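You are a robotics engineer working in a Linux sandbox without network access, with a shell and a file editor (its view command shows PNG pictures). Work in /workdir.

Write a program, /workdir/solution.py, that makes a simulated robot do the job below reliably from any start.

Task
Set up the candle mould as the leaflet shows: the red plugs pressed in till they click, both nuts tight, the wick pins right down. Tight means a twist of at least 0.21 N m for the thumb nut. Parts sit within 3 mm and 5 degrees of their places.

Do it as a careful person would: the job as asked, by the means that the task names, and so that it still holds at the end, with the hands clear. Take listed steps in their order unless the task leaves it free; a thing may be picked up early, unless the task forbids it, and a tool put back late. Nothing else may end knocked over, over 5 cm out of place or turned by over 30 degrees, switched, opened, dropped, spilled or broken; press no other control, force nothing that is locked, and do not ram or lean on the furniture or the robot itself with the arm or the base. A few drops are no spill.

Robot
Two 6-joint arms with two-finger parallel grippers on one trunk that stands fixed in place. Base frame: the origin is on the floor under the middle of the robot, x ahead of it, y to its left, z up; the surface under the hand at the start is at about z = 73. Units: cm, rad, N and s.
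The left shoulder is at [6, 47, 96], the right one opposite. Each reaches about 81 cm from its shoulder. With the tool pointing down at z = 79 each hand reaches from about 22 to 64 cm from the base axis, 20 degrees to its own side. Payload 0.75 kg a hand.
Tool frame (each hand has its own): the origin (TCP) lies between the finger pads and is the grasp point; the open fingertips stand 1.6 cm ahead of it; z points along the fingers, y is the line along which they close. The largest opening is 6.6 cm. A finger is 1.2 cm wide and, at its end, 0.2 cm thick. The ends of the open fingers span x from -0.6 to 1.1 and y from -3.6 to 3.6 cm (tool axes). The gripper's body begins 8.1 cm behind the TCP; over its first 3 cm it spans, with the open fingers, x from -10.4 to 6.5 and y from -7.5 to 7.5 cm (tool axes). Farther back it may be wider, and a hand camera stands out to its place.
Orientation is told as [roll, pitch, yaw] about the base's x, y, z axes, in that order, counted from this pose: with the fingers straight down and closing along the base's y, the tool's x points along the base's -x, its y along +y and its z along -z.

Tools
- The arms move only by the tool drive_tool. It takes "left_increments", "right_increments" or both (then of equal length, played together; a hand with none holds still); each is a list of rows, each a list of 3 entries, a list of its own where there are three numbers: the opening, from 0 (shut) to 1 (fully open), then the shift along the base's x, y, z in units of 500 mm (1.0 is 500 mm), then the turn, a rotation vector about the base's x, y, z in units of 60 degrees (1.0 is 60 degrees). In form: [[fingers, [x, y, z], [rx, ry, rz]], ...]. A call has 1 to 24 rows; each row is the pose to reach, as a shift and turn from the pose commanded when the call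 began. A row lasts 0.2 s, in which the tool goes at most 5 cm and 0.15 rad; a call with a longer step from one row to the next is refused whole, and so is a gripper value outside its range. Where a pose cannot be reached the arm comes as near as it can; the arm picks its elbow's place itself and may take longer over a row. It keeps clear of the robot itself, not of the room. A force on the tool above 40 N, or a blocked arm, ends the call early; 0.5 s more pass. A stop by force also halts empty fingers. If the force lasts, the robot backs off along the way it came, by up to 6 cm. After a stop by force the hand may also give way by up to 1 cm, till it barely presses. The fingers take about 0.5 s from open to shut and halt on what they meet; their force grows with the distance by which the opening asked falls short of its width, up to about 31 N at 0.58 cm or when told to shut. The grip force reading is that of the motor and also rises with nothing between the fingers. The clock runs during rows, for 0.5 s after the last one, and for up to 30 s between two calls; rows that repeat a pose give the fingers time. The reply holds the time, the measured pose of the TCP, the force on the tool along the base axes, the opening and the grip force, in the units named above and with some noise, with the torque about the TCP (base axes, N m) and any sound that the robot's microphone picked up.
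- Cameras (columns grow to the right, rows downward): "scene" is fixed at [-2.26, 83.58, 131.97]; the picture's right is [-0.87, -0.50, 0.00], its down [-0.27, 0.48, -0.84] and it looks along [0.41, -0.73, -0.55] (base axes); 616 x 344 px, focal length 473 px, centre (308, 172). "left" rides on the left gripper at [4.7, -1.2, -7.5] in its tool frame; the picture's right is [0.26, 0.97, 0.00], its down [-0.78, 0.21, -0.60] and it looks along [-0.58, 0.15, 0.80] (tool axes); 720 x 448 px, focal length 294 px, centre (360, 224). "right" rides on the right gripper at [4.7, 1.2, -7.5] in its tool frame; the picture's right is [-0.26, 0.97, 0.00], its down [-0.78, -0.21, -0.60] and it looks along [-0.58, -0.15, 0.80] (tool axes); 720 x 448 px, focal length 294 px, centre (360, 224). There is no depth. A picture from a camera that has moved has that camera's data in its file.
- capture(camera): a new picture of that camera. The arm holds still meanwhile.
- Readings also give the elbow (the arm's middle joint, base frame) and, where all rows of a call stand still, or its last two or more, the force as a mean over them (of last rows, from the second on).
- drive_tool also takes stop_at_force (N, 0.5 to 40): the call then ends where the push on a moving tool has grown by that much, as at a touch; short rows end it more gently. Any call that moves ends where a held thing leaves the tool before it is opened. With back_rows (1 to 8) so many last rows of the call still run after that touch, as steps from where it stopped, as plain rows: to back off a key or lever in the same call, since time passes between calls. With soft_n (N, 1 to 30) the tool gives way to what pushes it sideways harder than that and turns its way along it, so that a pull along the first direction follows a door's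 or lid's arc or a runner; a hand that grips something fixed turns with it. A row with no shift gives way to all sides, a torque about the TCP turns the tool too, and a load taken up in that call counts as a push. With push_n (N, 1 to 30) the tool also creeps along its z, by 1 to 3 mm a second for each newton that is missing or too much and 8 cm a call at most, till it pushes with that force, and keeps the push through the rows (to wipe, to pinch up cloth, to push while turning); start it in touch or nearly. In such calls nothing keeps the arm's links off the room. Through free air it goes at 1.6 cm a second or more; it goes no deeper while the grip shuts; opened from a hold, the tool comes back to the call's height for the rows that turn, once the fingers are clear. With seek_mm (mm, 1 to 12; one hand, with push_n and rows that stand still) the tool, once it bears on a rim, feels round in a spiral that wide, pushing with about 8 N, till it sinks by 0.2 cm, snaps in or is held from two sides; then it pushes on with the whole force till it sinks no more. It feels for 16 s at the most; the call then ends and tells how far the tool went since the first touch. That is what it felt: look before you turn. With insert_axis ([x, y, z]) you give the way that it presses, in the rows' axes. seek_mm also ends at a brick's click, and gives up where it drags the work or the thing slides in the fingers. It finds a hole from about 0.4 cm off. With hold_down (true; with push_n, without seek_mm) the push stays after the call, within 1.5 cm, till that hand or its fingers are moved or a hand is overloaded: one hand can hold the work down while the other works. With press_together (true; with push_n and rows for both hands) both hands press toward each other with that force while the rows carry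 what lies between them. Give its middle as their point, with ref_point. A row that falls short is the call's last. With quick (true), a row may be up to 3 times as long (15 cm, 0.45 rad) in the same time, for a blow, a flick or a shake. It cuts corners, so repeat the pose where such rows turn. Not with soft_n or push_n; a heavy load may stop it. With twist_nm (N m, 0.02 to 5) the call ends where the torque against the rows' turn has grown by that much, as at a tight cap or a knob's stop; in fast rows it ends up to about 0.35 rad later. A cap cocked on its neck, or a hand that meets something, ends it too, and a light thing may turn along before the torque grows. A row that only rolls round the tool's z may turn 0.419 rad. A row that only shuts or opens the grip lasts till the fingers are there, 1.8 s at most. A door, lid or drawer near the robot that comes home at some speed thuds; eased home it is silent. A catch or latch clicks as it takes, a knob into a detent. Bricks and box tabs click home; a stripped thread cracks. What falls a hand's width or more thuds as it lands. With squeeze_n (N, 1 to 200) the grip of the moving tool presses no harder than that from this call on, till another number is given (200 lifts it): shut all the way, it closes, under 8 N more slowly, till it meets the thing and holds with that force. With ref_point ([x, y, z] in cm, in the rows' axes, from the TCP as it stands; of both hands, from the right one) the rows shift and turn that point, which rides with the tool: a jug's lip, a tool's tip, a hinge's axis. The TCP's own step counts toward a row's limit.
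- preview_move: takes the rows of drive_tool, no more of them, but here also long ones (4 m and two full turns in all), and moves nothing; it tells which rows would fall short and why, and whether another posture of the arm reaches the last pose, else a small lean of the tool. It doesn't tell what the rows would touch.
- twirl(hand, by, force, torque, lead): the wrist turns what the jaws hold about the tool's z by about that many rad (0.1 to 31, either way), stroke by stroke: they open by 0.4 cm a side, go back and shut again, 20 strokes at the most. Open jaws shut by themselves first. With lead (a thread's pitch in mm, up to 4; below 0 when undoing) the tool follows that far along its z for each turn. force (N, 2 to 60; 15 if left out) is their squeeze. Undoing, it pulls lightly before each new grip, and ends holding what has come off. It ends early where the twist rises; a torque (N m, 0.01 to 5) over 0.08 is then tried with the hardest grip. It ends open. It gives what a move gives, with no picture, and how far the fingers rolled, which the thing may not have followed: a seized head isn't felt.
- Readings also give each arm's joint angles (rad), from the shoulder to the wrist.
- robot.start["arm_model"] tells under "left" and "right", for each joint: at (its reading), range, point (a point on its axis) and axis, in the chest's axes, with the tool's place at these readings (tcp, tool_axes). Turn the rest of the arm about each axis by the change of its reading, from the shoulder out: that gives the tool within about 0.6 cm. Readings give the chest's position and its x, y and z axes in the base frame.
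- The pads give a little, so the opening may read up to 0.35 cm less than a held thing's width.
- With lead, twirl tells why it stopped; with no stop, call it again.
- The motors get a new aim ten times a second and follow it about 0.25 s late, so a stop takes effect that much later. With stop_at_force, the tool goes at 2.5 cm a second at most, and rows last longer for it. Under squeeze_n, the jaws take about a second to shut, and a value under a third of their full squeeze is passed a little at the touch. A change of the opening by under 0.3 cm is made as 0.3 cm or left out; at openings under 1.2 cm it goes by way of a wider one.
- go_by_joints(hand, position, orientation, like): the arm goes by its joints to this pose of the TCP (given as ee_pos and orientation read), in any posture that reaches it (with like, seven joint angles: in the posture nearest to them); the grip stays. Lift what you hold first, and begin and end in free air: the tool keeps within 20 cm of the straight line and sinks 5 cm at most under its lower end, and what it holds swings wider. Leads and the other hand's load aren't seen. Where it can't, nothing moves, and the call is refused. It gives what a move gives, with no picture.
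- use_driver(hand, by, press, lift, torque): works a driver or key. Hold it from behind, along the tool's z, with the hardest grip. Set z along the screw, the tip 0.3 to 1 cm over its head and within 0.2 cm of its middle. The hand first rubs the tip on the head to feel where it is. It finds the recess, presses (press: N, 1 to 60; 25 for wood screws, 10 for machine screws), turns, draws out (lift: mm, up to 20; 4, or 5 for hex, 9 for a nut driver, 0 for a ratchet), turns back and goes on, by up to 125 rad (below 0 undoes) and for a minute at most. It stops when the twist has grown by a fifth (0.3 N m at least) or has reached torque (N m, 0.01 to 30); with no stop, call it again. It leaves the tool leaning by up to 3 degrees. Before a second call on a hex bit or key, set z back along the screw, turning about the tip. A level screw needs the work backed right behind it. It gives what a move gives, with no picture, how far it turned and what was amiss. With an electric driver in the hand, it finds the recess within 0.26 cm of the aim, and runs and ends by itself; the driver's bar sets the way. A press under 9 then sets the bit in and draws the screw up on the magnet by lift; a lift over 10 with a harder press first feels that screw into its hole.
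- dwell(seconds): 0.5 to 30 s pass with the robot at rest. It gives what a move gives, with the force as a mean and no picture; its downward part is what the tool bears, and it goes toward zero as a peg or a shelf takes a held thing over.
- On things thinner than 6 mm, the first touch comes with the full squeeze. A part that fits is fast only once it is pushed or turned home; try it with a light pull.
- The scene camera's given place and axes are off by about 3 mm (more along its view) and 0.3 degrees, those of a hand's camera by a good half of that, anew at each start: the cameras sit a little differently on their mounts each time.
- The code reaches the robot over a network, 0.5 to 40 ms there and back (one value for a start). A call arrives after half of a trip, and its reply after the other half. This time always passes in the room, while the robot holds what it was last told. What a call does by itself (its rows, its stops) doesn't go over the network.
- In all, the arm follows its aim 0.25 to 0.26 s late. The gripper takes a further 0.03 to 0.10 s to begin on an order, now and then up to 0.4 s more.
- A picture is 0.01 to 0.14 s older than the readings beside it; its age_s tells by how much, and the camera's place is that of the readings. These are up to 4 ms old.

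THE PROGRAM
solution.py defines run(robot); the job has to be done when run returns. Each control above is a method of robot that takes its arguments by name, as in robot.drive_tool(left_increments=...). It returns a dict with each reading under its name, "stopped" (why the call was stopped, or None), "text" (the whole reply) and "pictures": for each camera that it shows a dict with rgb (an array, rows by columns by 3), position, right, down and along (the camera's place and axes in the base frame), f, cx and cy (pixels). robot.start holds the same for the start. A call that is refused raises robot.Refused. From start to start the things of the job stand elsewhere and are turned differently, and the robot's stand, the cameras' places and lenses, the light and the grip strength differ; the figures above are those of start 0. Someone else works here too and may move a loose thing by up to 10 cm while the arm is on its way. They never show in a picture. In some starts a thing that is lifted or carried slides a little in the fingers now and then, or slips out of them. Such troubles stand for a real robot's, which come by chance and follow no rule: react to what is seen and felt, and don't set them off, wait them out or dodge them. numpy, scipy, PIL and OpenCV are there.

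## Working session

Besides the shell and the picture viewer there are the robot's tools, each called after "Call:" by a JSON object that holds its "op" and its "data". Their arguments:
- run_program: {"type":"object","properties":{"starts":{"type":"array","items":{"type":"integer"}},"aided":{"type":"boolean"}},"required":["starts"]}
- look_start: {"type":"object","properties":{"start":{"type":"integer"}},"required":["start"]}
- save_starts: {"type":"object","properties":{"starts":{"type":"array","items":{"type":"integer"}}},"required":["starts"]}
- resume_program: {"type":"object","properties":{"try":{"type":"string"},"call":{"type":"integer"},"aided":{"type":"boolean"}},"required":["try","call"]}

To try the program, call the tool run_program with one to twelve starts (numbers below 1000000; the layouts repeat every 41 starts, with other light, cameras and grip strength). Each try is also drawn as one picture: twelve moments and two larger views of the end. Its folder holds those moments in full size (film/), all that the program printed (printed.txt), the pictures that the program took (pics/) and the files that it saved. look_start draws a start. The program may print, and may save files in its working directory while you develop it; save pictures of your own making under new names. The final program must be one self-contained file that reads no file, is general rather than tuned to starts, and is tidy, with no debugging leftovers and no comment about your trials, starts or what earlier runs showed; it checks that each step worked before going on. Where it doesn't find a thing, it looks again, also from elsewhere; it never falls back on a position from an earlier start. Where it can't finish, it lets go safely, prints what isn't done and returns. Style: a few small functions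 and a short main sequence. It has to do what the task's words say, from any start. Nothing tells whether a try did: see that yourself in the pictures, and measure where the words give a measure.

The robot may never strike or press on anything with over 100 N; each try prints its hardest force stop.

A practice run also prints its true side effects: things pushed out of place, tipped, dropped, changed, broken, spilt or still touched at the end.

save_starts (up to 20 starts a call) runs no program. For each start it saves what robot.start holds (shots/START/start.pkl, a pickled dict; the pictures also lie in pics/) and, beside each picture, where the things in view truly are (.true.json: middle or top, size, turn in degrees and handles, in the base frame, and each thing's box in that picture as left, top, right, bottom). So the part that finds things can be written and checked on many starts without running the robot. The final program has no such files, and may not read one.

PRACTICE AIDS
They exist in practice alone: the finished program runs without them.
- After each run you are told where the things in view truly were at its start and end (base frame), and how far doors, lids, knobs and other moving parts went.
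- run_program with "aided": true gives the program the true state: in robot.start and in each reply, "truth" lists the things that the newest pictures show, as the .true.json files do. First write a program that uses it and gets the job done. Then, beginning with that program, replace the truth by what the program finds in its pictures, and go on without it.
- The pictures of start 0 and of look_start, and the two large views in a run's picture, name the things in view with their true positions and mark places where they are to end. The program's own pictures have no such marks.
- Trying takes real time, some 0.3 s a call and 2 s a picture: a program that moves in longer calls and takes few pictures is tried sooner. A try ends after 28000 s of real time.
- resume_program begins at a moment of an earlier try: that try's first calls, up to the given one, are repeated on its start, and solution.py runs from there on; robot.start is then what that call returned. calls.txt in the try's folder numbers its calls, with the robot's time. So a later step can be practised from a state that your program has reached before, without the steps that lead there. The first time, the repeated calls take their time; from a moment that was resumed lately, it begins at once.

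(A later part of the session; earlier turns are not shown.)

```bash
cd /workdir; cat src/f_job.py
```

```text
# ---------------------------------------------------------------- handling

SHOULDER = 13.3             # the height at which the posts widen below their threads
PLUG_PINCHED = 2.78         # fingers that stand wider apart have caught a plug's flange
SPIRAL = [(0, 0), (0, 0), (0.12, 0), (-0.12, 0), (0, 0.12), (0, -0.12),
          (0.17, 0.17), (-0.17, -0.17), (0.17, -0.17), (-0.17, 0.17)]


class Lost(Trouble):
    """A part is not where it was thought to be."""


class Hands(Planner):
    """Picks parts up, puts them in or down, and looks at what came of it."""

    def approach(self, hold, T):
        """Brings the fingers, set for a hold, to just short of a part at T."""
        self.park(self.other(hold.arm))
        hold.arm.opening = hold.grip.span
        self.travel(hold.arm, hold.arm.geometry.joints(T @ hold.tool() @ BACK))

    def locate(self, arm, part, T):
        """The exact pose of a part that should be at T; a long one may have been slid along itself."""
        kind, views, solids = part.kind, [self.look(arm)], [self.solids(part)]
        found = self.judge(views, part, T)[0] if on_mould(T) else fit(views, kind.shape, T, resting(kind, T, 0.2), solids)
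        print("    located", offset(inv(T) @ found.pose)[:3].round(2), round(found.match, 2), found.count)  #D
        rivals = [fit(views, kind.shape, found.pose @ pose((0, y, 0)), spread([0.1, 0.8, 0.05], [0.1 * DEG] * 3), solids)
                  for y in np.arange(-10, 11, 2) if y and kind.long and not on_mould(T)]
        if rivals: print("    rivals", [(round(float(f.match), 2), f.count) for f in rivals])  #D
        beaten = any(f.match * f.count > 1.12 * found.match * found.count and f.match > found.match for f in rivals)
        if found.match < 0.45 or beaten:
            raise Lost(f"a {kind.name} is not where it was")
        return found.pose

    def lift(self, arm):
        arm.glide(pose(UP * (rise(arm.held.kind, arm.tool() @ arm.grip) + HOVER)) @ arm.tool())

    def pick(self, carry):
        part, hold, arm, kind = carry.part, carry.hold, carry.hold.arm, carry.part.kind
        print("  pick", kind.name, carry.start[:3, 3].round(1), arm.side, "tilt", round(hold.tilt / DEG), hold.grip.point[1], "hd", round(heading(carry.start) / DEG), "to", carry.end[:3, 3].round(1), "hd", round(heading(carry.end) / DEG), "cost", round(carry.cost, 1), "t", arm.reply["time_s"], "call", self.robot.n)  #D
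        self.approach(hold, carry.start)
        part.pose = self.locate(arm, part, carry.start)
        arm.settle(part.pose @ hold.tool(), [TIP], 0.15)
        arm.close(kind.squeeze)
        print("    width", arm.width, arm.reply[arm.side + "_finger_force"], "off", (apply(inv(arm.tool()) @ part.pose, hold.grip.point) - TIP).round(2))  #D
        widest = PLUG_PINCHED if kind is PLUGS and upright(part.pose) else hold.grip.span - 0.45
        if not arm.grips(hold) or arm.width > widest:
            raise Trouble(f"the fingers got no good hold of a {kind.name}")
        arm.held, arm.hold, arm.grip = part, hold, inv(arm.tool()) @ part.pose
        arm.grip[1, 3] -= apply(arm.grip, hold.grip.point)[1]
        self.lift(arm)

    def bring(self, arm, T):
        self.travel(arm, arm.geometry.joints(T @ inv(arm.grip)))

    def let_go(self, arm, width):
        if arm.held:
            arm.held.pose = arm.tool() @ arm.grip
        arm.held, arm.opening = None, min(width, FULL_WIDTH)
        with suppress(Stopped):
            arm.press(TIP, 0)
        if arm.width < arm.opening - 0.3:
            arm.open(width)
        with suppress(Stopped):
            arm.back_off()

    def regard(self, arm, helped=()):
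        """Measures how the held part sits in the fingers, where it may have slid."""
        kind = arm.held.kind
        if not arm.grips(arm.hold):
            raise Lost(f"a {kind.name} has slipped out of the fingers")
        views = [self.look(arm), *helped]
        tool = views[0].camera @ inv(arm.lens)
        give = max(0, 1 - (arm.width + 0.1) / kind.width) * (kind is PLUGS)
        squash = np.diag([1 + give / 6, 1 - give, 1, 1])
        fits = []
        for slide in (0.12, 0.7):
            doubt = carried(spread([slide, 0.04, slide], np.array([1, 12 * slide, 1]) * DEG), inv(arm.grip) @ pose(TIP))
            fits.append(fit(views, kind.shape, tool @ arm.grip @ squash, doubt, [self.solids()]))
        found = fits[int(fits[1].match > max(fits[0].match + 0.1, 0.62))]
        u, _, vt = np.linalg.svd((found.pose @ inv(squash))[:3, :3])
        found.pose[:3, :3] = u @ vt
        change = offset(inv(tool @ arm.grip) @ found.pose)  #D
        print("    in hand", (change[:3] * 10).round(1), (change[3:] / DEG).round(1), [round(float(f.match), 2) for f in fits], found.count, "base", [(round(float(v.found.match), 2), v.found.count) for v in views], ((tool - arm.tool())[:3, 3] * 10).round(1), "SLID" * bool(norm(change[:3]) > 0.4))  #D
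        if found.match > 0.45:
            arm.grip = inv(tool) @ found.pose
        if getattr(self.robot, "truth", None): self.robot.tell(self, arm, tool @ arm.grip)  #D

    def view_of(self, arm, target):
        """A slanting view of a point; none if this arm's camera can't get there."""
        q = next(self.viewpoints(arm, target, bearing(arm.geometry.root(), target), 45 * DEG, 24), None)
        if q is None:
            return []
        self.travel(arm, q)
        return [self.look(arm)]

    def report(self, arm, tag, T):  #D
        P = arm.tool() @ arm.grip  #D
        print("     ", tag, (P[:3, 3] - T[:3, 3] * (1, 1, 0)).round(2), (swing(inv(T) @ P) / DEG).round(1), arm.reply.get(arm.side + "_mean force", arm.reply[arm.side + "_contact_force"]), arm.width, self.clicks())  #D

    def feet(self, arm):
        """The points of the held part that have to meet its place, in the tool's frame."""
        return apply(arm.grip, [(0, y, 0) for y in POSTS] if arm.held.kind.long else [(0, 0, 0)])

    def height(self, arm):
        return apply(arm.tool(), self.feet(arm))[:, 2].max()

    def over(self, arm, T, z, x=0, y=0, yaw=0):
        """The tool's pose that holds the part over its place T with its foot at height z, and so far aside."""
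        return pose((x, y, z - T[2, 3])) @ T @ about(2, yaw) @ inv(arm.grip)

    def enter(self, arm, T):
        """Feels for the way into the place at T, by trying around it."""
        kind = arm.held.kind
        mouth = T[2, 3] + rise(kind, T)
        self.bring(arm, self.over(arm, T, mouth + HOVER) @ arm.grip)
        for x, y in SPIRAL:
            self.regard(arm, self.view_of(self.other(arm), T[:3, 3] * (1, 1, 0) + UP * mouth) if kind is PINS else ())
            arm.settle(self.over(arm, T, mouth + 0.3, x, y), self.feet(arm), kind.care)
            arm.glide(self.over(arm, T, mouth - (1.1 if kind.long else 0.8), x, y), pace=0.35)
            if kind.long:
                self.regard(arm)
            self.report(arm, "probe", T)  #D
            if self.height(arm) < mouth - (0.5 if kind.long else 0.3):
                return
            arm.glide(self.over(arm, T, mouth + 1))
        raise Trouble(f"a {kind.name} does not go into its place")

    def press_home(self, arm, T):
        """Presses a short part down till it clicks or goes no further."""
        kind, clicks = arm.held.kind, self.count(PLUGS, home=True)
        arm.glide(self.over(arm, T, T[2, 3]), pace=0.8)
        self.report(arm, "down", T)  #D
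        for extra in (0, 4, 8, 12):
            arm.press(arm.grip[:3, 3], kind.push + extra)
            self.report(arm, kind.push + extra, T)  #D
            if self.clicks() > clicks if kind is PLUGS else self.height(arm) < T[2, 3] + 0.15:
                return
        if kind is PLUGS:
            raise Trouble("a plug does not click")

    def guide_home(self, arm, T):
        """Lowers a pin plumb, so that its tip finds the plug's funnel; it starts anew if the tip stands on the rim."""
        for attempt in range(3):
            if attempt:
                arm.glide(self.over(arm, T, T[2, 3] + 6), pace=0.8)
                self.regard(arm)
            arm.glide(self.over(arm, T, T[2, 3] + 2.1), pace=0.8)
            self.report(arm, "stage", T)  #D
            arm.settle(self.over(arm, T, T[2, 3] + 1.4), [TIP], 0.1)
            arm.glide(self.over(arm, T, T[2, 3]), pace=0.5)
            self.report(arm, "down", T)  #D
            arm.press(arm.grip[:3, 3], PINS.push)
            self.report(arm, "pressed", T)  #D
            if self.height(arm) < T[2, 3] + 0.25:
                return

    def slide_home(self, arm, T):
        """Lowers a long part along the posts, with a wobble if it catches on their shoulders."""
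        for wobble in (0.15, 0.22, 0.3, None):
            arm.glide(self.over(arm, T, T[2, 3]), pace=0.8)
            self.report(arm, "down", T)  #D
            arm.press(arm.grip[:3, 3], arm.held.kind.push)
            self.regard(arm)
            self.report(arm, "pressed", T)  #D
            if wobble is None or self.height(arm) < T[2, 3] + 0.4:
                return
            arm.glide(self.over(arm, T, SHOULDER + 0.4))
            sways = [(t, np.sin(np.array([3, 4, 5]) * 2 * np.pi * t) / (1, 1, 16)) for t in np.linspace(0, 1, 41)]
            arm.glide(*(self.over(arm, T, SHOULDER - 0.5 * t, *wobble * sway) for t, sway in sways), pace=0.25)

    def set_down(self, arm, T):
        self.bring(arm, pose(UP * HOVER) @ T)
        self.regard(arm)
        arm.settle(pose(UP * 0.2) @ T @ inv(arm.grip), [TIP], 0.2)
        arm.glide(pose(-UP * 0.2) @ T @ inv(arm.grip), pace=0.4)

    def put(self, arm, T):
        kind = arm.held.kind
        if rise(kind, T):
            self.enter(arm, T)
            (self.slide_home if kind.long else self.guide_home if kind is PINS else self.press_home)(arm, T)
        else:
            self.set_down(arm, T)
        self.let_go(arm, arm.hold.grip.span)

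    def check(self, arm, part, T):
        """Whether a part sits as at T, by a second view if need be; its pose becomes T if so, else the one seen."""
        views = [self.look(arm)]
        found, error = self.judge(views, part, T)
        if found.match < 0.6 or error > SEATED:
            found, error = self.judge(views + self.view_of(arm, apply(T, part.kind.patch)), part, T)
        if found.match < 0.45:
            raise Lost(f"a {part.kind.name} is not where it was left")
        part.pose = T if error <= SEATED else found.pose
        return error <= SEATED

    def tamp(self, part, T):
        """Presses with shut fingers on a long part that has stuck on its way down to T, near its higher end."""
        point = max(apply(part.pose, [(0, y, part.kind.patch[2]) for y in (-5, 5)]), key=lambda p: p[2])
        hold = self.poke(part, point, point + UP * (T - part.pose)[2, 3])
        print("  tamp", point, hold and (hold.arm.side, hold.tilt))  #D
        if hold is None:
            return
        self.approach(hold, pose(point))
        hold.arm.settle(pose(point + UP * 0.3) @ hold.tool(), [TIP], 0.2)
        hold.arm.glide(flat(*point[:2], T[2, 3] + part.kind.patch[2]) @ hold.tool(), pace=0.3)
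        hold.arm.press(TIP, 6)
        self.let_go(hold.arm, 0)
        self.check(hold.arm, part, T)

    def shove(self, part):
        """Pushes a long part that lies too close to the base along itself, till one of its ends stands free."""
        for way in sorted((1, -1), key=lambda way: -way * part.pose[1, 3]):
            T = part.pose @ flat(0, 0, 0, np.pi * (way * part.pose[1, 1] < 0))
            length = 19 - way * apply(T, (0, 13.5, 0))[1]
            points = apply(T, [(0, y, 0.3) for y in (-15.3, length - 14.2)])
            hold = self.poke(part, *points)
            print("  shove", way, length, points, hold and (hold.arm.side, hold.tilt, hold.grip.yaw))  #D
            pushed = apply(T @ pose((0, length + 1, 0)), part.kind.skin)
            if hold and length > 1 and distances(pushed, self.solids(part))[1:].min() > 0:
                self.approach(hold, pose(points[0]))
                hold.arm.settle(pose(points[0]) @ hold.tool(), [TIP], 0.2)
                hold.arm.glide(pose(points[1]) @ hold.tool(), pace=0.4)
                hold.arm.glide(pose(points[1] - T[:3, 1]) @ hold.tool())
                self.let_go(hold.arm, 0)
                self.find_anew(part)
                return True
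        return False

    def find_anew(self, part):
        self.parts = [p for p in self.parts if p is not part]
        self.search(part)

    def put_back(self, carry):
        """Returns the held part to where it came from, or else to a free place; on the table it is left to right itself."""
        arm, part = carry.hold.arm, carry.part
        lying = carry.start @ carry.hold.tool() @ arm.grip
        lying = pose(-UP * part.kind.bottom(lying)) @ lying
        elsewhere = self.places(part, self.middle(), [inv(flat(*lying[:2, 3])) @ lying])
        for T in chain([carry.start if rise(part.kind, carry.start) else lying], islice(elsewhere, 5)):
            with suppress(Trouble):
                self.lift(arm)
            with suppress(Trouble):
                self.put(arm, T)
            if not (arm.held and arm.grips(carry.hold)):
                return
        raise Trouble(f"a {part.kind.name} cannot be put back")

    def recover(self, carry):
        """Frees the hand after a failed carry, and finds out where the part is."""
        arm, part = carry.hold.arm, carry.part
        if arm.held and arm.grips(carry.hold):
            self.put_back(carry)
        if arm.held or norm((arm.tool() - part.pose @ carry.hold.tool())[:3, 3]) < 3:
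            self.let_go(arm, max(carry.hold.grip.span, arm.width + 1.7 * (arm.opening == 0)))
        self.find_anew(part)

    def move(self, carry):
        """Tries a carry, and notes where the part is after it."""
        arm, part = carry.hold.arm, carry.part
        try:
            self.pick(carry)
            self.put(arm, carry.end)
            part.waiting = True
            if not (upright(carry.start) or on_mould(carry.end)):
                self.find_anew(part)
            elif not self.check(arm, part, carry.end) and part.kind.long and on_mould(carry.end):
                self.tamp(part, carry.end)
            self.failed = []
        except Trouble as trouble:
            print(f"Trying again, since {trouble}.")
            self.failed.append(carry.hold)
            self.recover(carry)


# ---------------------------------------------------------------- the nuts

NUT_DOWN = 13.73            # the height of a tight nut's foot
FLAT = 45 * DEG             # from one flat of a nut to the next
NOTCHES = 6                 # steps of a stroke in that angle
DROP = 0.125 / 8            # how far the nut sinks in that angle
TRAVEL = 48                 # flats that it runs before it meets the bar
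ACROSS_CORNERS = 2.8        # fingers that stand wider apart are not on the flats
TWIST = 0.29                # N m, beyond the arm's own friction


class Nut:
    """A nut on its post, and the strokes with which one hand turns it."""

    def __init__(self, job, part):
        self.job, self.part = job, part
        self.centre = flat(0, part.pose[1, 3], NUT_DOWN)
        solids = np.vstack([TABLE, job.solids(part)])
        holds = job.holds(NUTS, [Grip((0, 0, 0.5), 5.2)], (10, 20, 28, 35, 42))
        entries = job.stances(NUTS, self.centre, part, holds=holds, turns=range(-24, 25, 12))
        arcs = {hold: self.arc(hold, solids) for hold in entries}
        if all(len(arc) < 2 * NOTCHES for arc in arcs.values()):
            raise Trouble("no hand can turn a nut")
        self.hold = max(arcs, key=lambda hold: (len(arcs[hold]) - NOTCHES) * (1 - 0.5 * hold.tilt))
        self.arm, self.entry, self.path = self.hold.arm, entries[self.hold][1], arcs[self.hold]
        self.phase = 0          # the step of the path at which the fingers face two flats
        self.flats = 0.0        # how far the nut has been turned
        self.idle = []          # the arm's readings of the twist while the nut ran free
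        self.twists = [0, 0]    # and what it read beyond those since
        self.tight = False
        print("  screw", self.arm.side, round(self.hold.tilt / DEG), len(self.path) * 7.5, {(h.arm.side[0], round(h.tilt / DEG)): len(p) * 7.5 for h, p in arcs.items() if p})  #D

    def arc(self, hold, solids):
        """The joint angles of the longest clockwise stroke that a hold can give the nut."""
        arm, halves = hold.arm, []
        for way in (1, -1):
            yaws = bearing(arm.geometry.root(), self.centre[:3, 3]) + way * np.arange(0.5, 19) * FLAT / NOTCHES
            path = (arm.geometry.joints(self.centre @ about(2, yaw) @ hold.tool(), 1) for yaw in yaws)
            clear = takewhile(lambda q: q is not None and arm.gaps(q, solids, hold.grip.span).min() > 0.3, path)
            halves.append(list(clear))
        return halves[0][::-1] + halves[1]

    def step(self):
        return int(np.argmin(norm(self.path - self.arm.q, axis=1)))

    def swing_to(self, step):
        here = self.step()
        self.arm.follow(self.path[here:step + 1] if here < step else self.path[step:here + 1][::-1], 3.85)

    def take_hold(self, flats, squeeze):
        """Shuts the fingers on the nut; returns the steps for a stroke of up to so many flats."""
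        starts = range(self.phase % NOTCHES, len(self.path), NOTCHES)
        flats = min(flats, len(starts) - 1)
        first = starts[(len(starts) - 1 - flats) // 2]
        self.swing_to(first)
        self.arm.close(squeeze)
        if abs(self.arm.width - ACROSS_CORNERS) > 0.4:
            self.arm.open(self.hold.grip.span)
            raise Trouble("the fingers get no hold on a nut")
        return first, first + flats * NOTCHES

    def twist(self):
        """The torque with which the nut resists, as the arm reads it."""
        reply, side = self.arm.reply, self.arm.side
        lever = (self.arm.tool() - self.centre)[:3, 3] / 100
        return (reply[side + "_ft_torque"] + np.cross(lever, reply[side + "_contact_force"]))[2]

    def spin(self, first, last):
        self.arm.follow(self.path[first:last + 1], 3.85)
        self.idle.append(self.twist())
        return last

    def wind(self, first, last):
        """Turns a notch at a time, till the nut resists enough or begins to force the fingers apart."""
        narrowest = self.arm.width
        for step in range(first + 1, last + 1):
            self.arm.follow([self.path[step]])
            print("        wind", step, round(self.twist() - np.median(self.idle), 2), self.arm.width, self.arm.reply[self.arm.side + "_ft_torque"][2])  #D
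            self.twists.append(self.twist() - np.median(self.idle))
            narrowest = min(narrowest, self.arm.width)
            self.tight = np.mean(self.twists[-3:]) > TWIST - 0.05 * (self.arm.width > narrowest + 0.1)
            if self.tight:
                break
        return step

    def turn_to(self, flats, stroke, squeeze):
        """Comes to the nut, turns it on to so many flats in all or till it is tight, and leaves it."""
        self.job.approach(self.hold, self.entry)
        self.arm.settle(self.entry @ self.hold.tool(), [TIP], 0.2)
        while not self.tight and self.flats < flats - 0.5:
            first, last = self.take_hold(round(flats - self.flats), squeeze)
            try:
                last = stroke(first, last)
            except Stopped:
                last = max(first + 1, self.step())
            self.flats += (last - first) / NOTCHES
            self.phase = last + (self.arm.width > ACROSS_CORNERS)
            self.job.robot.nut(self.job, self.arm, self.part, self.hold, "%s %.2f %d-%d idle %.2f" % ("TIGHT" if self.tight else "turned", self.flats, first, self.phase, self.twist()), self.flats > 43)  #D
            self.arm.open(self.hold.grip.span)
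        self.swing_to(int(np.argmin(norm(self.path - self.arm.geometry.joints(self.entry @ self.hold.tool()), axis=1))))
        self.arm.back_off()

    def run_down(self, flats):
        """Spins the nut down to so many flats, and makes sure by eye that it has sunk as far."""
        for _ in range(3):
            self.turn_to(flats, self.spin, 15)
            self.part.pose = expected = pose(UP * DROP * (TRAVEL - flats)) @ self.centre
            with suppress(Lost):
                self.job.check(self.arm, self.part, expected)
            behind = (self.part.pose - expected)[2, 3]
            if behind < SEATED:
                return
            self.flats -= behind / DROP - 6
        raise Trouble("a nut does not run down its post")


# ---------------------------------------------------------------- the job

class Job(Hands):
    def fill(self, kind, y):
        """Gets a part of this kind into its place at y."""
        for _ in range(14):
            for part in self.loose(kind):
                part.home = np.allclose(part.pose[:3, 2:], [(0, 0), (0, y), (1, kind.seat)])
            if y not in self.open_spots(kind):
                return
            carry = self.toward(kind, y)
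            if carry:
                self.move(carry)
            else:
                self.retreat(kind)
        raise Trouble(f"a {kind.name} could not be put in its place")

    def retreat(self, kind):
        """Does what may open a way where no carry was found."""
        if self.failed:
            self.failed = []
        elif self.missing(kind):
            self.search(Part(kind, np.eye(4)))
        elif not (kind.long and self.shove(self.loose(kind)[0])):
            raise Trouble(f"there is no way to bring a {kind.name} to its place")

    def rescue_all(self):
        """Moves out the parts that the growing mould would shut in."""
        for _ in range(6):
            carry = next(filter(None, map(self.rescue, self.loose(TUBES, PANS, BARS, NUTS))), None)
            if carry is None:
                return
            self.move(carry)

    def step(self, kind):
        self.due = kind
        if kind in (PLUGS, TUBES):
            self.rescue_all()
        for y in self.open_spots(kind):
            self.fill(kind, y)

    def tighten(self):
        """Runs both nuts down, then tightens them by turns, so that the pan stays level on the tubes."""
        nuts = [Nut(self, part) for part in self.parts if part.kind is NUTS]
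        for nut in nuts:
            nut.run_down(TRAVEL - 2)
        self.robot.checkpoint(self, "down", nuts)  #D
        for more in range(24):
            nut = nuts[more % 2 - 1]
            if not nut.tight:
                nut.turn_to(TRAVEL + more, nut.wind, 200)
        if not all(nut.tight for nut in nuts):
            raise Trouble("the nuts do not come tight")

    def faults(self):
        """Looks the mould over from both sides, and returns the parts that don't sit right."""
        views, faulty = [], []
        for arm in self.arms:
            self.park(self.other(arm))
            views += self.view_of(arm, np.array([0, 5 * arm.sign, 11]))
        for part in self.parts:
            found, error = self.judge(views, part, part.pose)
            if found.match > 0.72 and found.count > (20 if part.kind is PINS else 40) and error > 1.5 * SEATED:
                part.pose, part.home = found.pose, False
                faulty.append(part)
        return faulty

    def finish(self):
        """Puts in the pins, again if one stands proud, and makes sure that all is still in place."""
        for _ in range(3):
            self.step(PINS)
            faulty = self.faults()
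            if {part.kind for part in faulty} != {PINS}:
                break
        if faulty:
            raise Trouble(f"a {faulty[0].kind.name} does not sit right")
        if self.clicks() < len(HOLES):
            raise Trouble("a plug has come loose")

    def withdraw(self):
        """Lays down what a hand still holds, and takes both hands away."""
        for arm in self.arms:
            if arm.held:
                with suppress(Trouble):
                    arm.glide(pose(-UP * arm.held.kind.bottom(arm.tool() @ arm.grip)) @ arm.tool(), stop_at_force=10)
                with suppress(Trouble):
                    self.let_go(arm, arm.hold.grip.span)
            with suppress(Trouble):
                self.park(arm)


def run(robot):
    job = Job(robot)
    try:
        job.explore()
        robot.checkpoint(job, "explored", None)  #D
        for kind in (PLUGS, TUBES, PANS, BARS, NUTS):
            job.step(kind)
            robot.checkpoint(job, kind.name, None)  #D
        job.tighten()
        robot.checkpoint(job, "tight", None)  #D
        job.finish()
        robot.checkpoint(job, "pin", None)  #D
        print("The candle mould is set up.")
    except (Trouble, robot.Refused, ValueError) as trouble:
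        robot.checkpoint(job, "trouble", None)  #D
        left = [kind.name + "s" * (len(kind.spots) > 1) for kind in KINDS if job.open_spots(kind)]
        print(f"Not done: {trouble}. Still to be put in place: {', '.join(left) or 'nothing'}.")
    job.withdraw()
```

```bash
cd /workdir; cat src/c_arm.py
```

```text
# ---------------------------------------------------------------- arms

UPPER_ARM = np.array([5.955, 0.0, 30.0])
FOREARM, HAND = 30.0, 19.98
LIMITS = np.array([(-3, 3), (-1.75, 1.2), (0.36, 3), (-3, 3), (0.18, 2.16), (-3, 3)])
RESERVE = np.array([0.1, 0.07, 0.2, 0.1, 0.08, 0.1])       # what a plan leaves of them


def links(q):
    """The poses of the elbow, the wrist and the tool, from the shoulder."""
    elbow = about(2, q[0]) @ about(1, q[1]) @ pose(UPPER_ARM, (0, q[2], 0))
    wrist = elbow @ pose(UP * FOREARM, UP * q[3]) @ about(1, q[4])
    return elbow, wrist, wrist @ pose(UP * HAND, UP * q[5])


def joints_for(tool):
    """The joint angles for a tool pose given from the shoulder; the elbow straightens if it is too far."""
    wrist = tool[:3, 3] - HAND * tool[:3, 2]
    upper, kink = norm(UPPER_ARM), np.arctan2(UPPER_ARM[0], UPPER_ARM[2])
    bend = np.arccos(np.clip((wrist @ wrist - upper ** 2 - FOREARM ** 2) / (2 * upper * FOREARM), -1, 1))
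    waist = np.arctan2(wrist[1], wrist[0])
    lean = np.arctan2(np.hypot(*wrist[:2]), wrist[2]) - np.arctan2(FOREARM * np.sin(bend), upper + FOREARM * np.cos(bend))
    M = (about(2, waist) @ about(1, lean + bend)).T @ tool
    return np.array([waist, lean - kink, bend + kink, np.arctan2(M[1, 2], M[0, 2]),
                     np.arccos(np.clip(M[2, 2], -1, 1)), np.arctan2(M[2, 1], -M[2, 0])])


FINGER_SKIN = np.vstack([skin(FINGER[:1], 0.55), skin(FINGER[1:], 0.9)])
BODY_SKIN = skin(BODY + [box((2, 6.5), (-2.1, 2.1), (-7.3, -9.5))], 1.3)
FOREARM_BOX = box((-3, 3), (-3, 3), (-3, FOREARM + 3))
FOREARM_FACES, FOREARM_SKIN = faces(FOREARM_BOX)[None], skin([FOREARM_BOX], 3)
FULL_WIDTH = 6.6
BACK = pose((0, 0, -5))
HOVER, STRIDE = 1.9, 2.0    # how high a part is held over its place, and the step in which its way is planned
HAND_SKIN = np.vstack([BODY_SKIN[::3]] + [apply(T, FINGER_SKIN[::3]) for T in finger_poses(FULL_WIDTH)])
STIFFNESS = np.array([90, 210, 280, 50, 85, 35])    # N m / rad
SLACK = np.array([0.010, 0.0, 0.012, 0.008, 0.010, 0.008])     # a joint's move that surely breaks its friction


def allowed(q, reserve=0):
    """Whether the joints are within their limits and the hand is clear of the robot's stand."""
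    if (q < LIMITS[:, 0] + reserve * RESERVE).any() or (q > LIMITS[:, 1] - reserve * RESERVE).any():
        return False
    x, _, z = apply(links(q)[2], HAND_SKIN).T - 0.5 * reserve
    return not ((x < 12) & (z < -13)).any()


def arc_length(step):
    """About how far the hand goes with this step of the joints."""
    return np.maximum(norm(step[..., :3], axis=-1) * 45, norm(step[..., 3:], axis=-1) * 28)


def jacobian(q, point):
    """How a point of the tool moves, and how the tool turns, with each joint."""
    here = links(q)[2] @ pose(point)
    moved = [links(q + 1e-5 * e)[2] @ pose(point) for e in np.eye(6)]
    return np.transpose([np.r_[(T - here)[:3, 3], swing(T @ inv(here))] for T in moved]) / 1e-5


def lag(q, way):
    """How far each joint stays behind its aim when it comes from this side: by weight and by friction."""
    lever = jacobian(q, (0, 0, -10))[2]
    weight = lever * (0, 0.5, 0.3, 1.1, 0.5, 0) + (0, 4.2, 0, 0, 0, 0)
    friction = np.array([4.5, 0.24 * abs(lever[1]), 7, 2, 2.5, 4])
    return (weight + friction * way) / 1000


def read_pose(reply, side):
    roll, pitch, yaw = reply[side + "_orientation"]
    return pose(reply[side + "_ee_pos"], UP * yaw) @ about(1, pitch) @ about(0, roll) @ DOWN


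def camera_pose(picture):
    u, _, vt = np.linalg.svd(np.transpose([picture["right"], picture["down"], picture["along"]]))
    T = pose(picture["position"])
    T[:3, :3] = u @ vt
    return T


class Geometry:
    """Where an arm's tool truly is, in the work frame, for the joint angles that it reads.

    The unknown errors are the joints' zeros, the pose of the shoulder and that of the tool."""
    PRIOR = spread([2.2 * DEG] * 6, [4, 4, 0.6], [0.3 * DEG, 0.3 * DEG, 5 * DEG], [0.3] * 3, [0.3 * DEG] * 3)
    JITTER = spread([0.03] * 3, [0.07 * DEG] * 3)

    def __init__(self, shoulder):
        self.shoulder = shoulder
        self.errors = np.zeros(18)
        self.doubt = self.PRIOR
        self.sightings = []

    def root(self):
        return self.shoulder @ nudge(self.errors[6:12])

    def tool(self, q, errors=None):
        e = self.errors if errors is None else errors
        return self.shoulder @ nudge(e[6:12]) @ links(q + e[:6])[2] @ nudge(e[12:])

    def joints(self, tool, reserve=0):
        """The readings that put the tool there, or None where the arm doesn't reach."""
        q = joints_for(inv(self.root()) @ tool @ inv(nudge(self.errors[12:]))) - self.errors[:6]
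        return q if allowed(q, reserve) else None

    def sensitivity(self, q):
        """How the errors move the tool, as shifts and turns about the work frame's origin."""
        back = inv(self.tool(q))
        return np.transpose([offset(self.tool(q, self.errors + 1e-3 * e) @ back) / 1e-3 for e in np.eye(18)])

    def learn(self, q, seen, found):
        """Takes in a fit of the base, by which the tool stood at the pose seen for these readings."""
        damp = inv(np.eye(6) + found.weight @ self.JITTER)
        self.sightings.append((q, seen, self.sensitivity(q), damp @ found.weight, damp @ found.pull))
        self.solve()

    def shift_tool(self, T):
        """Takes in that the tool lies at T in the frame that was taken for it so far."""
        self.sightings = [(q, seen @ T, *rest) for q, seen, *rest in self.sightings]
        self.errors[12:] += offset(T)
        self.solve()

    def solve(self):
        for _ in range(3):
            normal, rest = inv(self.PRIOR), -inv(self.PRIOR) @ self.errors
            for q, seen, slopes, weight, pull in self.sightings:
                miss = offset(self.tool(q) @ inv(seen))
                trust = 1 / (1 + miss @ weight @ miss / 40)
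                normal = normal + trust * slopes.T @ weight @ slopes
                rest = rest - trust * slopes.T @ (weight @ miss + pull)
            self.doubt = inv(normal)
            self.errors = self.errors + self.doubt @ rest


class Stopped(Trouble):
    """The robot ended a move early."""


class Arm:
    """One arm with its camera. Its joints are soft and stick, so each is aimed past where it is to go."""

    def __init__(self, robot, side):
        start = robot.start
        self.robot, self.side = robot, side
        self.mount = pose(np.round(np.add(start["chest position"], start["arm_model"][side]["point"][1]), 1))
        self.sign = np.sign(self.mount[1, 3])
        self.rest = joints_for(pose((23, -4 * self.sign, 8)) @ pointing(-0.2 * self.sign, 0))
        self.geometry = Geometry(pose(-UP * TABLE_HEIGHT) @ self.mount)
        self.lens = inv(read_pose(start, side)) @ camera_pose(start["pictures"][side])
        self.way = np.zeros(6)          # the side from which each joint came last
        self.trim = np.zeros(6)         # what its aim needs here beyond the usual lag
        self.opening = FULL_WIDTH
        self.held, self.hold, self.grip = None, None, None
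        self.heard = ""
        self.read(start)
        self.goal, self.aim = self.q, self.q + lag(self.q, 0)

    def read(self, reply):
        self.reply = reply
        self.q = joints_for(inv(self.mount) @ read_pose(reply, self.side))
        self.width = reply[self.side + "_grip_width"]
        self.heard += reply.get("text", "").partition("heard:")[2].split("\n")[0]

    def tool(self):
        return self.geometry.tool(self.q)

    def restart(self):
        """Gives the arm an absolute aim where it stands, so that all later shifts count from a known pose."""
        T = self.mount @ links(self.q + lag(self.q, 0))[2]
        M = T @ DOWN
        angles = np.round([np.arctan2(M[2, 1], M[2, 2]), -np.arcsin(M[2, 0]), heading(M)], 3).tolist()
        told = {self.side + "_ee_pos": T[:3, 3].round(2).tolist(), self.side + "_orientation": angles}
        try:
            self.read(self.robot.go_by_joints(hand=self.side, position=told[self.side + "_ee_pos"], orientation=angles,
                                              like=self.reply[self.side + "_joint angles"]))
            self.goal, self.aim = self.q, joints_for(inv(self.mount) @ read_pose(told, self.side))
        except self.robot.Refused:
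            self.goal = self.aim = self.q

    def send(self, aims, **options):
        """Plays these joint aims, one a row."""
        rows = [self.aim]
        for aim in aims:
            step = offset(inv(links(rows[-1])[2]) @ links(aim)[2])
            count = int(max(norm(step[:3]) / 4.5, norm(step[3:]) / 0.14)) + 1
            rows += list(np.linspace(rows[-1], aim, count + 1)[1:])
        for first in range(1, len(rows), 22):
            start, increments = links(self.aim)[2], []
            for self.aim in rows[first:first + 22]:
                T = links(self.aim)[2]
                increments.append([self.opening / FULL_WIDTH, ((T - start)[:3, 3] / 50).tolist(),
                                   (swing(T @ inv(start)) / (60 * DEG)).tolist()])
            self.read(self.robot.drive_tool(**{self.side + "_increments": increments}, **options))
            if self.reply["stopped"] or "out of reach" in self.reply["text"]:
                print("    STOP", [l for l in self.reply["text"].split("\n") if not l.startswith(("left_", "right_", "time", "chest"))])  #D
                why = self.reply["stopped"] or f"out of the {self.side} arm's reach"
                self.restart()
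                raise Stopped(why)

    def follow(self, path, pace=3.5, **options):
        """Goes through these joint angles at up to pace cm a row, easing in and out."""
        path = np.array([self.goal, *path])
        steps = np.diff(path, axis=0)
        marks = np.r_[0, np.cumsum(arc_length(steps) + 1e-6)]
        count = int(marks[-1] / pace) + 2
        speeds = np.minimum(np.minimum(np.arange(count) + 1, count - np.arange(count) - 0.3), 2)
        aims = []
        for mark in marks[-1] * np.cumsum(speeds) / speeds.sum():
            leg = steps[min(np.searchsorted(marks, mark), len(steps)) - 1]
            self.way = np.where(abs(leg) > 0.001, np.sign(leg), self.way * 0.5)
            self.goal = np.array([np.interp(mark, marks, joint) for joint in path.T])
            aims.append(self.goal + lag(self.goal, self.way) + self.trim)
        self.send(aims + aims[-1:], **options)

    def glide(self, *poses, pace=1.5, **options):
        """Takes the tool along straight lines through these poses."""
        legs = [self.line(a, b) for a, b in zip([self.geometry.tool(self.goal), *poses], poses)]
        if None in legs:
            raise Trouble(f"out of the {self.side} arm's reach")
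        self.follow(sum(legs, []), pace, **options)

    def back_off(self):
        """Draws the fingers back along themselves, or else upward, if the arm can."""
        T = self.tool()
        path = self.line(T, T @ BACK) or self.line(T, pose(UP * 4) @ T)
        if path:
            self.follow(path, 1.5)

    def settle(self, T, points, tolerance):
        """Comes down onto a pose, and again with a better aim, till these points of the tool are in place."""
        self.glide(pose(UP * 0.7) @ T)
        above, goal = self.goal, self.geometry.joints(T)
        if goal is None:
            raise Trouble(f"out of the {self.side} arm's reach")
        run_up = goal + np.where(above < goal, -1, 1) * np.maximum(abs(above - goal), SLACK)
        log = []  #D
        for attempt in range(1, 10):
            self.follow([run_up, goal], 0.3)
            miss = norm((apply(self.tool(), points) - apply(T, points)) * (1, 1, 0.5), axis=1).max()
            log.append(round(float(miss) * 10, 1))  #D
            if miss > 1:
                raise Trouble(f"something is in the {self.side} hand's way")
            if miss < tolerance * (0.9 + 0.1 * attempt) or attempt == 9:
                break
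            self.trim += (self.goal - self.q) / (attempt + 0.4)
        print("       settle", log)  #D

    def press(self, point, force):
        """Stays where it was sent, but bears down at a point of the tool with this force."""
        load = -force * jacobian(self.goal, point)[2] / 100 / STIFFNESS
        aim = self.goal + lag(self.goal, self.way) + self.trim + load
        self.send(list(np.linspace(self.aim, aim, 3 + int(force / 5))[1:]) + [aim])

    def open(self, width):
        self.opening = min(width, FULL_WIDTH)
        self.send([self.aim])

    def close(self, force):
        self.opening = 0
        self.send([self.aim], squeeze_n=force)

    def grips(self, hold):
        """Whether the shut fingers have something between them that is wide enough for this hold."""
        return self.opening == 0 and self.width > hold.grip.span - 1.7

    def look(self):
        picture = self.robot.capture(camera=self.side)["pictures"][self.side]
        return View(picture, self.tool() @ self.lens, hand_faces(self.width) @ self.lens, self.q)

    def align_lens(self, views):
        """Sets the camera's place on the hand right, by where these views of its own show the open fingertips."""
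        for view in views:
            view.camera, view.screens = self.lens, view.screens[:0]
        doubt = spread([0.3, 0.2, 0.35], [0.05 * DEG] * 3)
        tips = max((fit(views, fingertips(self.width), np.eye(4), doubt) for _ in range(3)), key=lambda f: f.match)
        print(self.side, "tips", offset(tips.pose)[:3].round(2), round(tips.match, 2))  #D
        self.lens = inv(tips.pose) @ self.lens
        self.geometry.shift_tool(tips.pose)
        for view in views:
            view.camera, view.screens = self.geometry.tool(view.joints) @ self.lens, hand_faces(self.width) @ self.lens

    def solids(self):
        """The hand and the forearm where they stand."""
        forearm = self.geometry.root() @ links(self.q + self.geometry.errors[:6])[0]
        return np.vstack([hand_faces(self.width) @ inv(self.tool()), FOREARM_FACES @ inv(forearm)])

    def gaps(self, q, solids, width=None, load=True):
        """How far the arm at these angles, with what it holds, stays from each solid."""
        tool = self.geometry.tool(q)
        forearm = self.geometry.root() @ links(q + self.geometry.errors[:6])[0]
        fingers = np.vstack([apply(tool @ T, FINGER_SKIN) for T in finger_poses(self.width if width is None else width)])
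        gaps = [distances(fingers, solids), distances(apply(tool, BODY_SKIN), solids) - 0.3,
                distances(apply(forearm, FOREARM_SKIN), solids) - 2]
        if self.held and load:
            gaps.append(distances(apply(tool @ self.grip, self.held.kind.skin), solids))
        return np.min(gaps, 0)

    def line(self, start, end):
        """Joint angles that take the tool straight from one pose to another, or None."""
        move = offset(inv(start) @ end)
        count = int(max(norm(move[:3]) / 1.5, norm(move[3:]) / 0.08)) + 1
        path = [self.geometry.joints(start @ nudge(move * k / count)) for k in range(1, count + 1)]
        return None if any(q is None for q in path) else path

    def raised(self, T, height):
        """The tool's pose lifted to this height, and drawn toward the shoulder as far as that needs."""
        back = (self.geometry.root() - T)[:3, 3] * (1, 1, 0)
        vias = (pose(UP * max(0, height - T[2, 3]) + back * share) @ T for share in np.arange(0, 0.4, 0.03))
        return next((via for via in vias if self.geometry.joints(via, 0.7) is not None), T)

    def climb(self, q, height, solids):
        """A clear way from these joint angles up to a height, or None. The shoulder lifts what a line can't reach."""
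        T, floor = self.geometry.tool(q), min(self.gaps(q, solids).min() - 0.25, 0.8)
        if height <= T[2, 3]:
            return [q]
        for first in (T, T @ BACK):
            path = self.line(T, first)
            if path:
                path += self.line(first, self.raised(first, height)) or []
                while self.geometry.tool(path[-1])[2, 3] < height - 1 and allowed(path[-1]):
                    path.append(path[-1] - (0, 0.04, 0, 0, 0, 0))
                if all(self.gaps(each, solids).min() > floor for each in path):
                    return path
        return None

    def route(self, goal, solids, lowest):
        """The lowest way to these joint angles that keeps well clear: up, across and down. Or None."""
        best, best_gap = None, 0.3
        for height in np.arange(lowest, 40, 4):
            up, down = self.climb(self.q, height, solids), self.climb(goal, height, solids)
            if up and down:
                level = np.linspace(up[-1], down[-1], int(norm(down[-1] - up[-1]) / 0.04) + 2)
                gap = min(self.gaps(q, solids).min() if allowed(q) else 0 for q in level)
                if gap > best_gap:
                    best, best_gap = up + down[::-1] + [goal], gap
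                if gap > 1.6:
                    break
        return best

    def low_route(self, goal, solids, edge):
        """A way for the held part that goes round things rather than over them, so that it can't fall far. Or None.

        It is searched on a grid: along the straight way, aside and up. The part stays beyond x = edge."""
        straight = np.linspace(self.q, goal, int(arc_length(goal - self.q) / STRIDE) + 2)
        tools = [self.geometry.tool(q) for q in straight]
        levels = [(self.held.kind.bottom(T @ self.grip) - HOVER) / STRIDE for T in tools]
        aside = about(2, bearing(tools[0], tools[-1][:3, 3]))[:3, 1]
        first, last = (0, 0, max(0, round(levels[0]))), (len(tools) - 1, 0, max(0, round(levels[-1])))
        floor = min(1.0, *(self.gaps(q, solids).min() for q in (self.q, goal))) - 0.25
        heap, paths = [(0, 0, first, ())], {(): []}
        while heap and len(paths) < 5000:
            _, cost, cell, before = heappop(heap)
            if cell in paths:
                continue
            along, across, up = cell
            T = pose(STRIDE * (across * aside + (up - levels[along]) * UP)) @ tools[along]
            q = self.geometry.joints(T, 0.3)
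            path = paths[cell] = paths[before] + [q]
            if q is None or before and arc_length(q - path[-2]) > 6 * STRIDE or across and T[0, 3] < edge:
                continue
            gap = self.gaps(q, solids).min()
            if gap < (floor if cell[:2] in (first[:2], last[:2]) else 1.2):
                continue
            if cell == last:
                path = [self.q, *path[1:-1], goal]
                clear = all(self.gaps((a + b) / 2, solids).min() > floor for a, b in zip(path, path[1:]))
                return path[1:] if clear else None
            for step in product((0, 1), (-1, 0, 1), (-1, 0, 1)):
                then = tuple(map(sum, zip(cell, step)))
                if then not in paths and then[0] <= last[0] and abs(then[1]) < 11 and 0 <= then[2] < 14:
                    total = cost + dist(cell, then) * (1 + 0.6 * then[2] + 4 * max(0, 1.8 - gap))
                    rest = dist(then, last) + 0.3 * abs(last[2] ** 2 - then[2] ** 2)
                    heappush(heap, (total + 1.3 * rest, total, then, cell))
        return None
```

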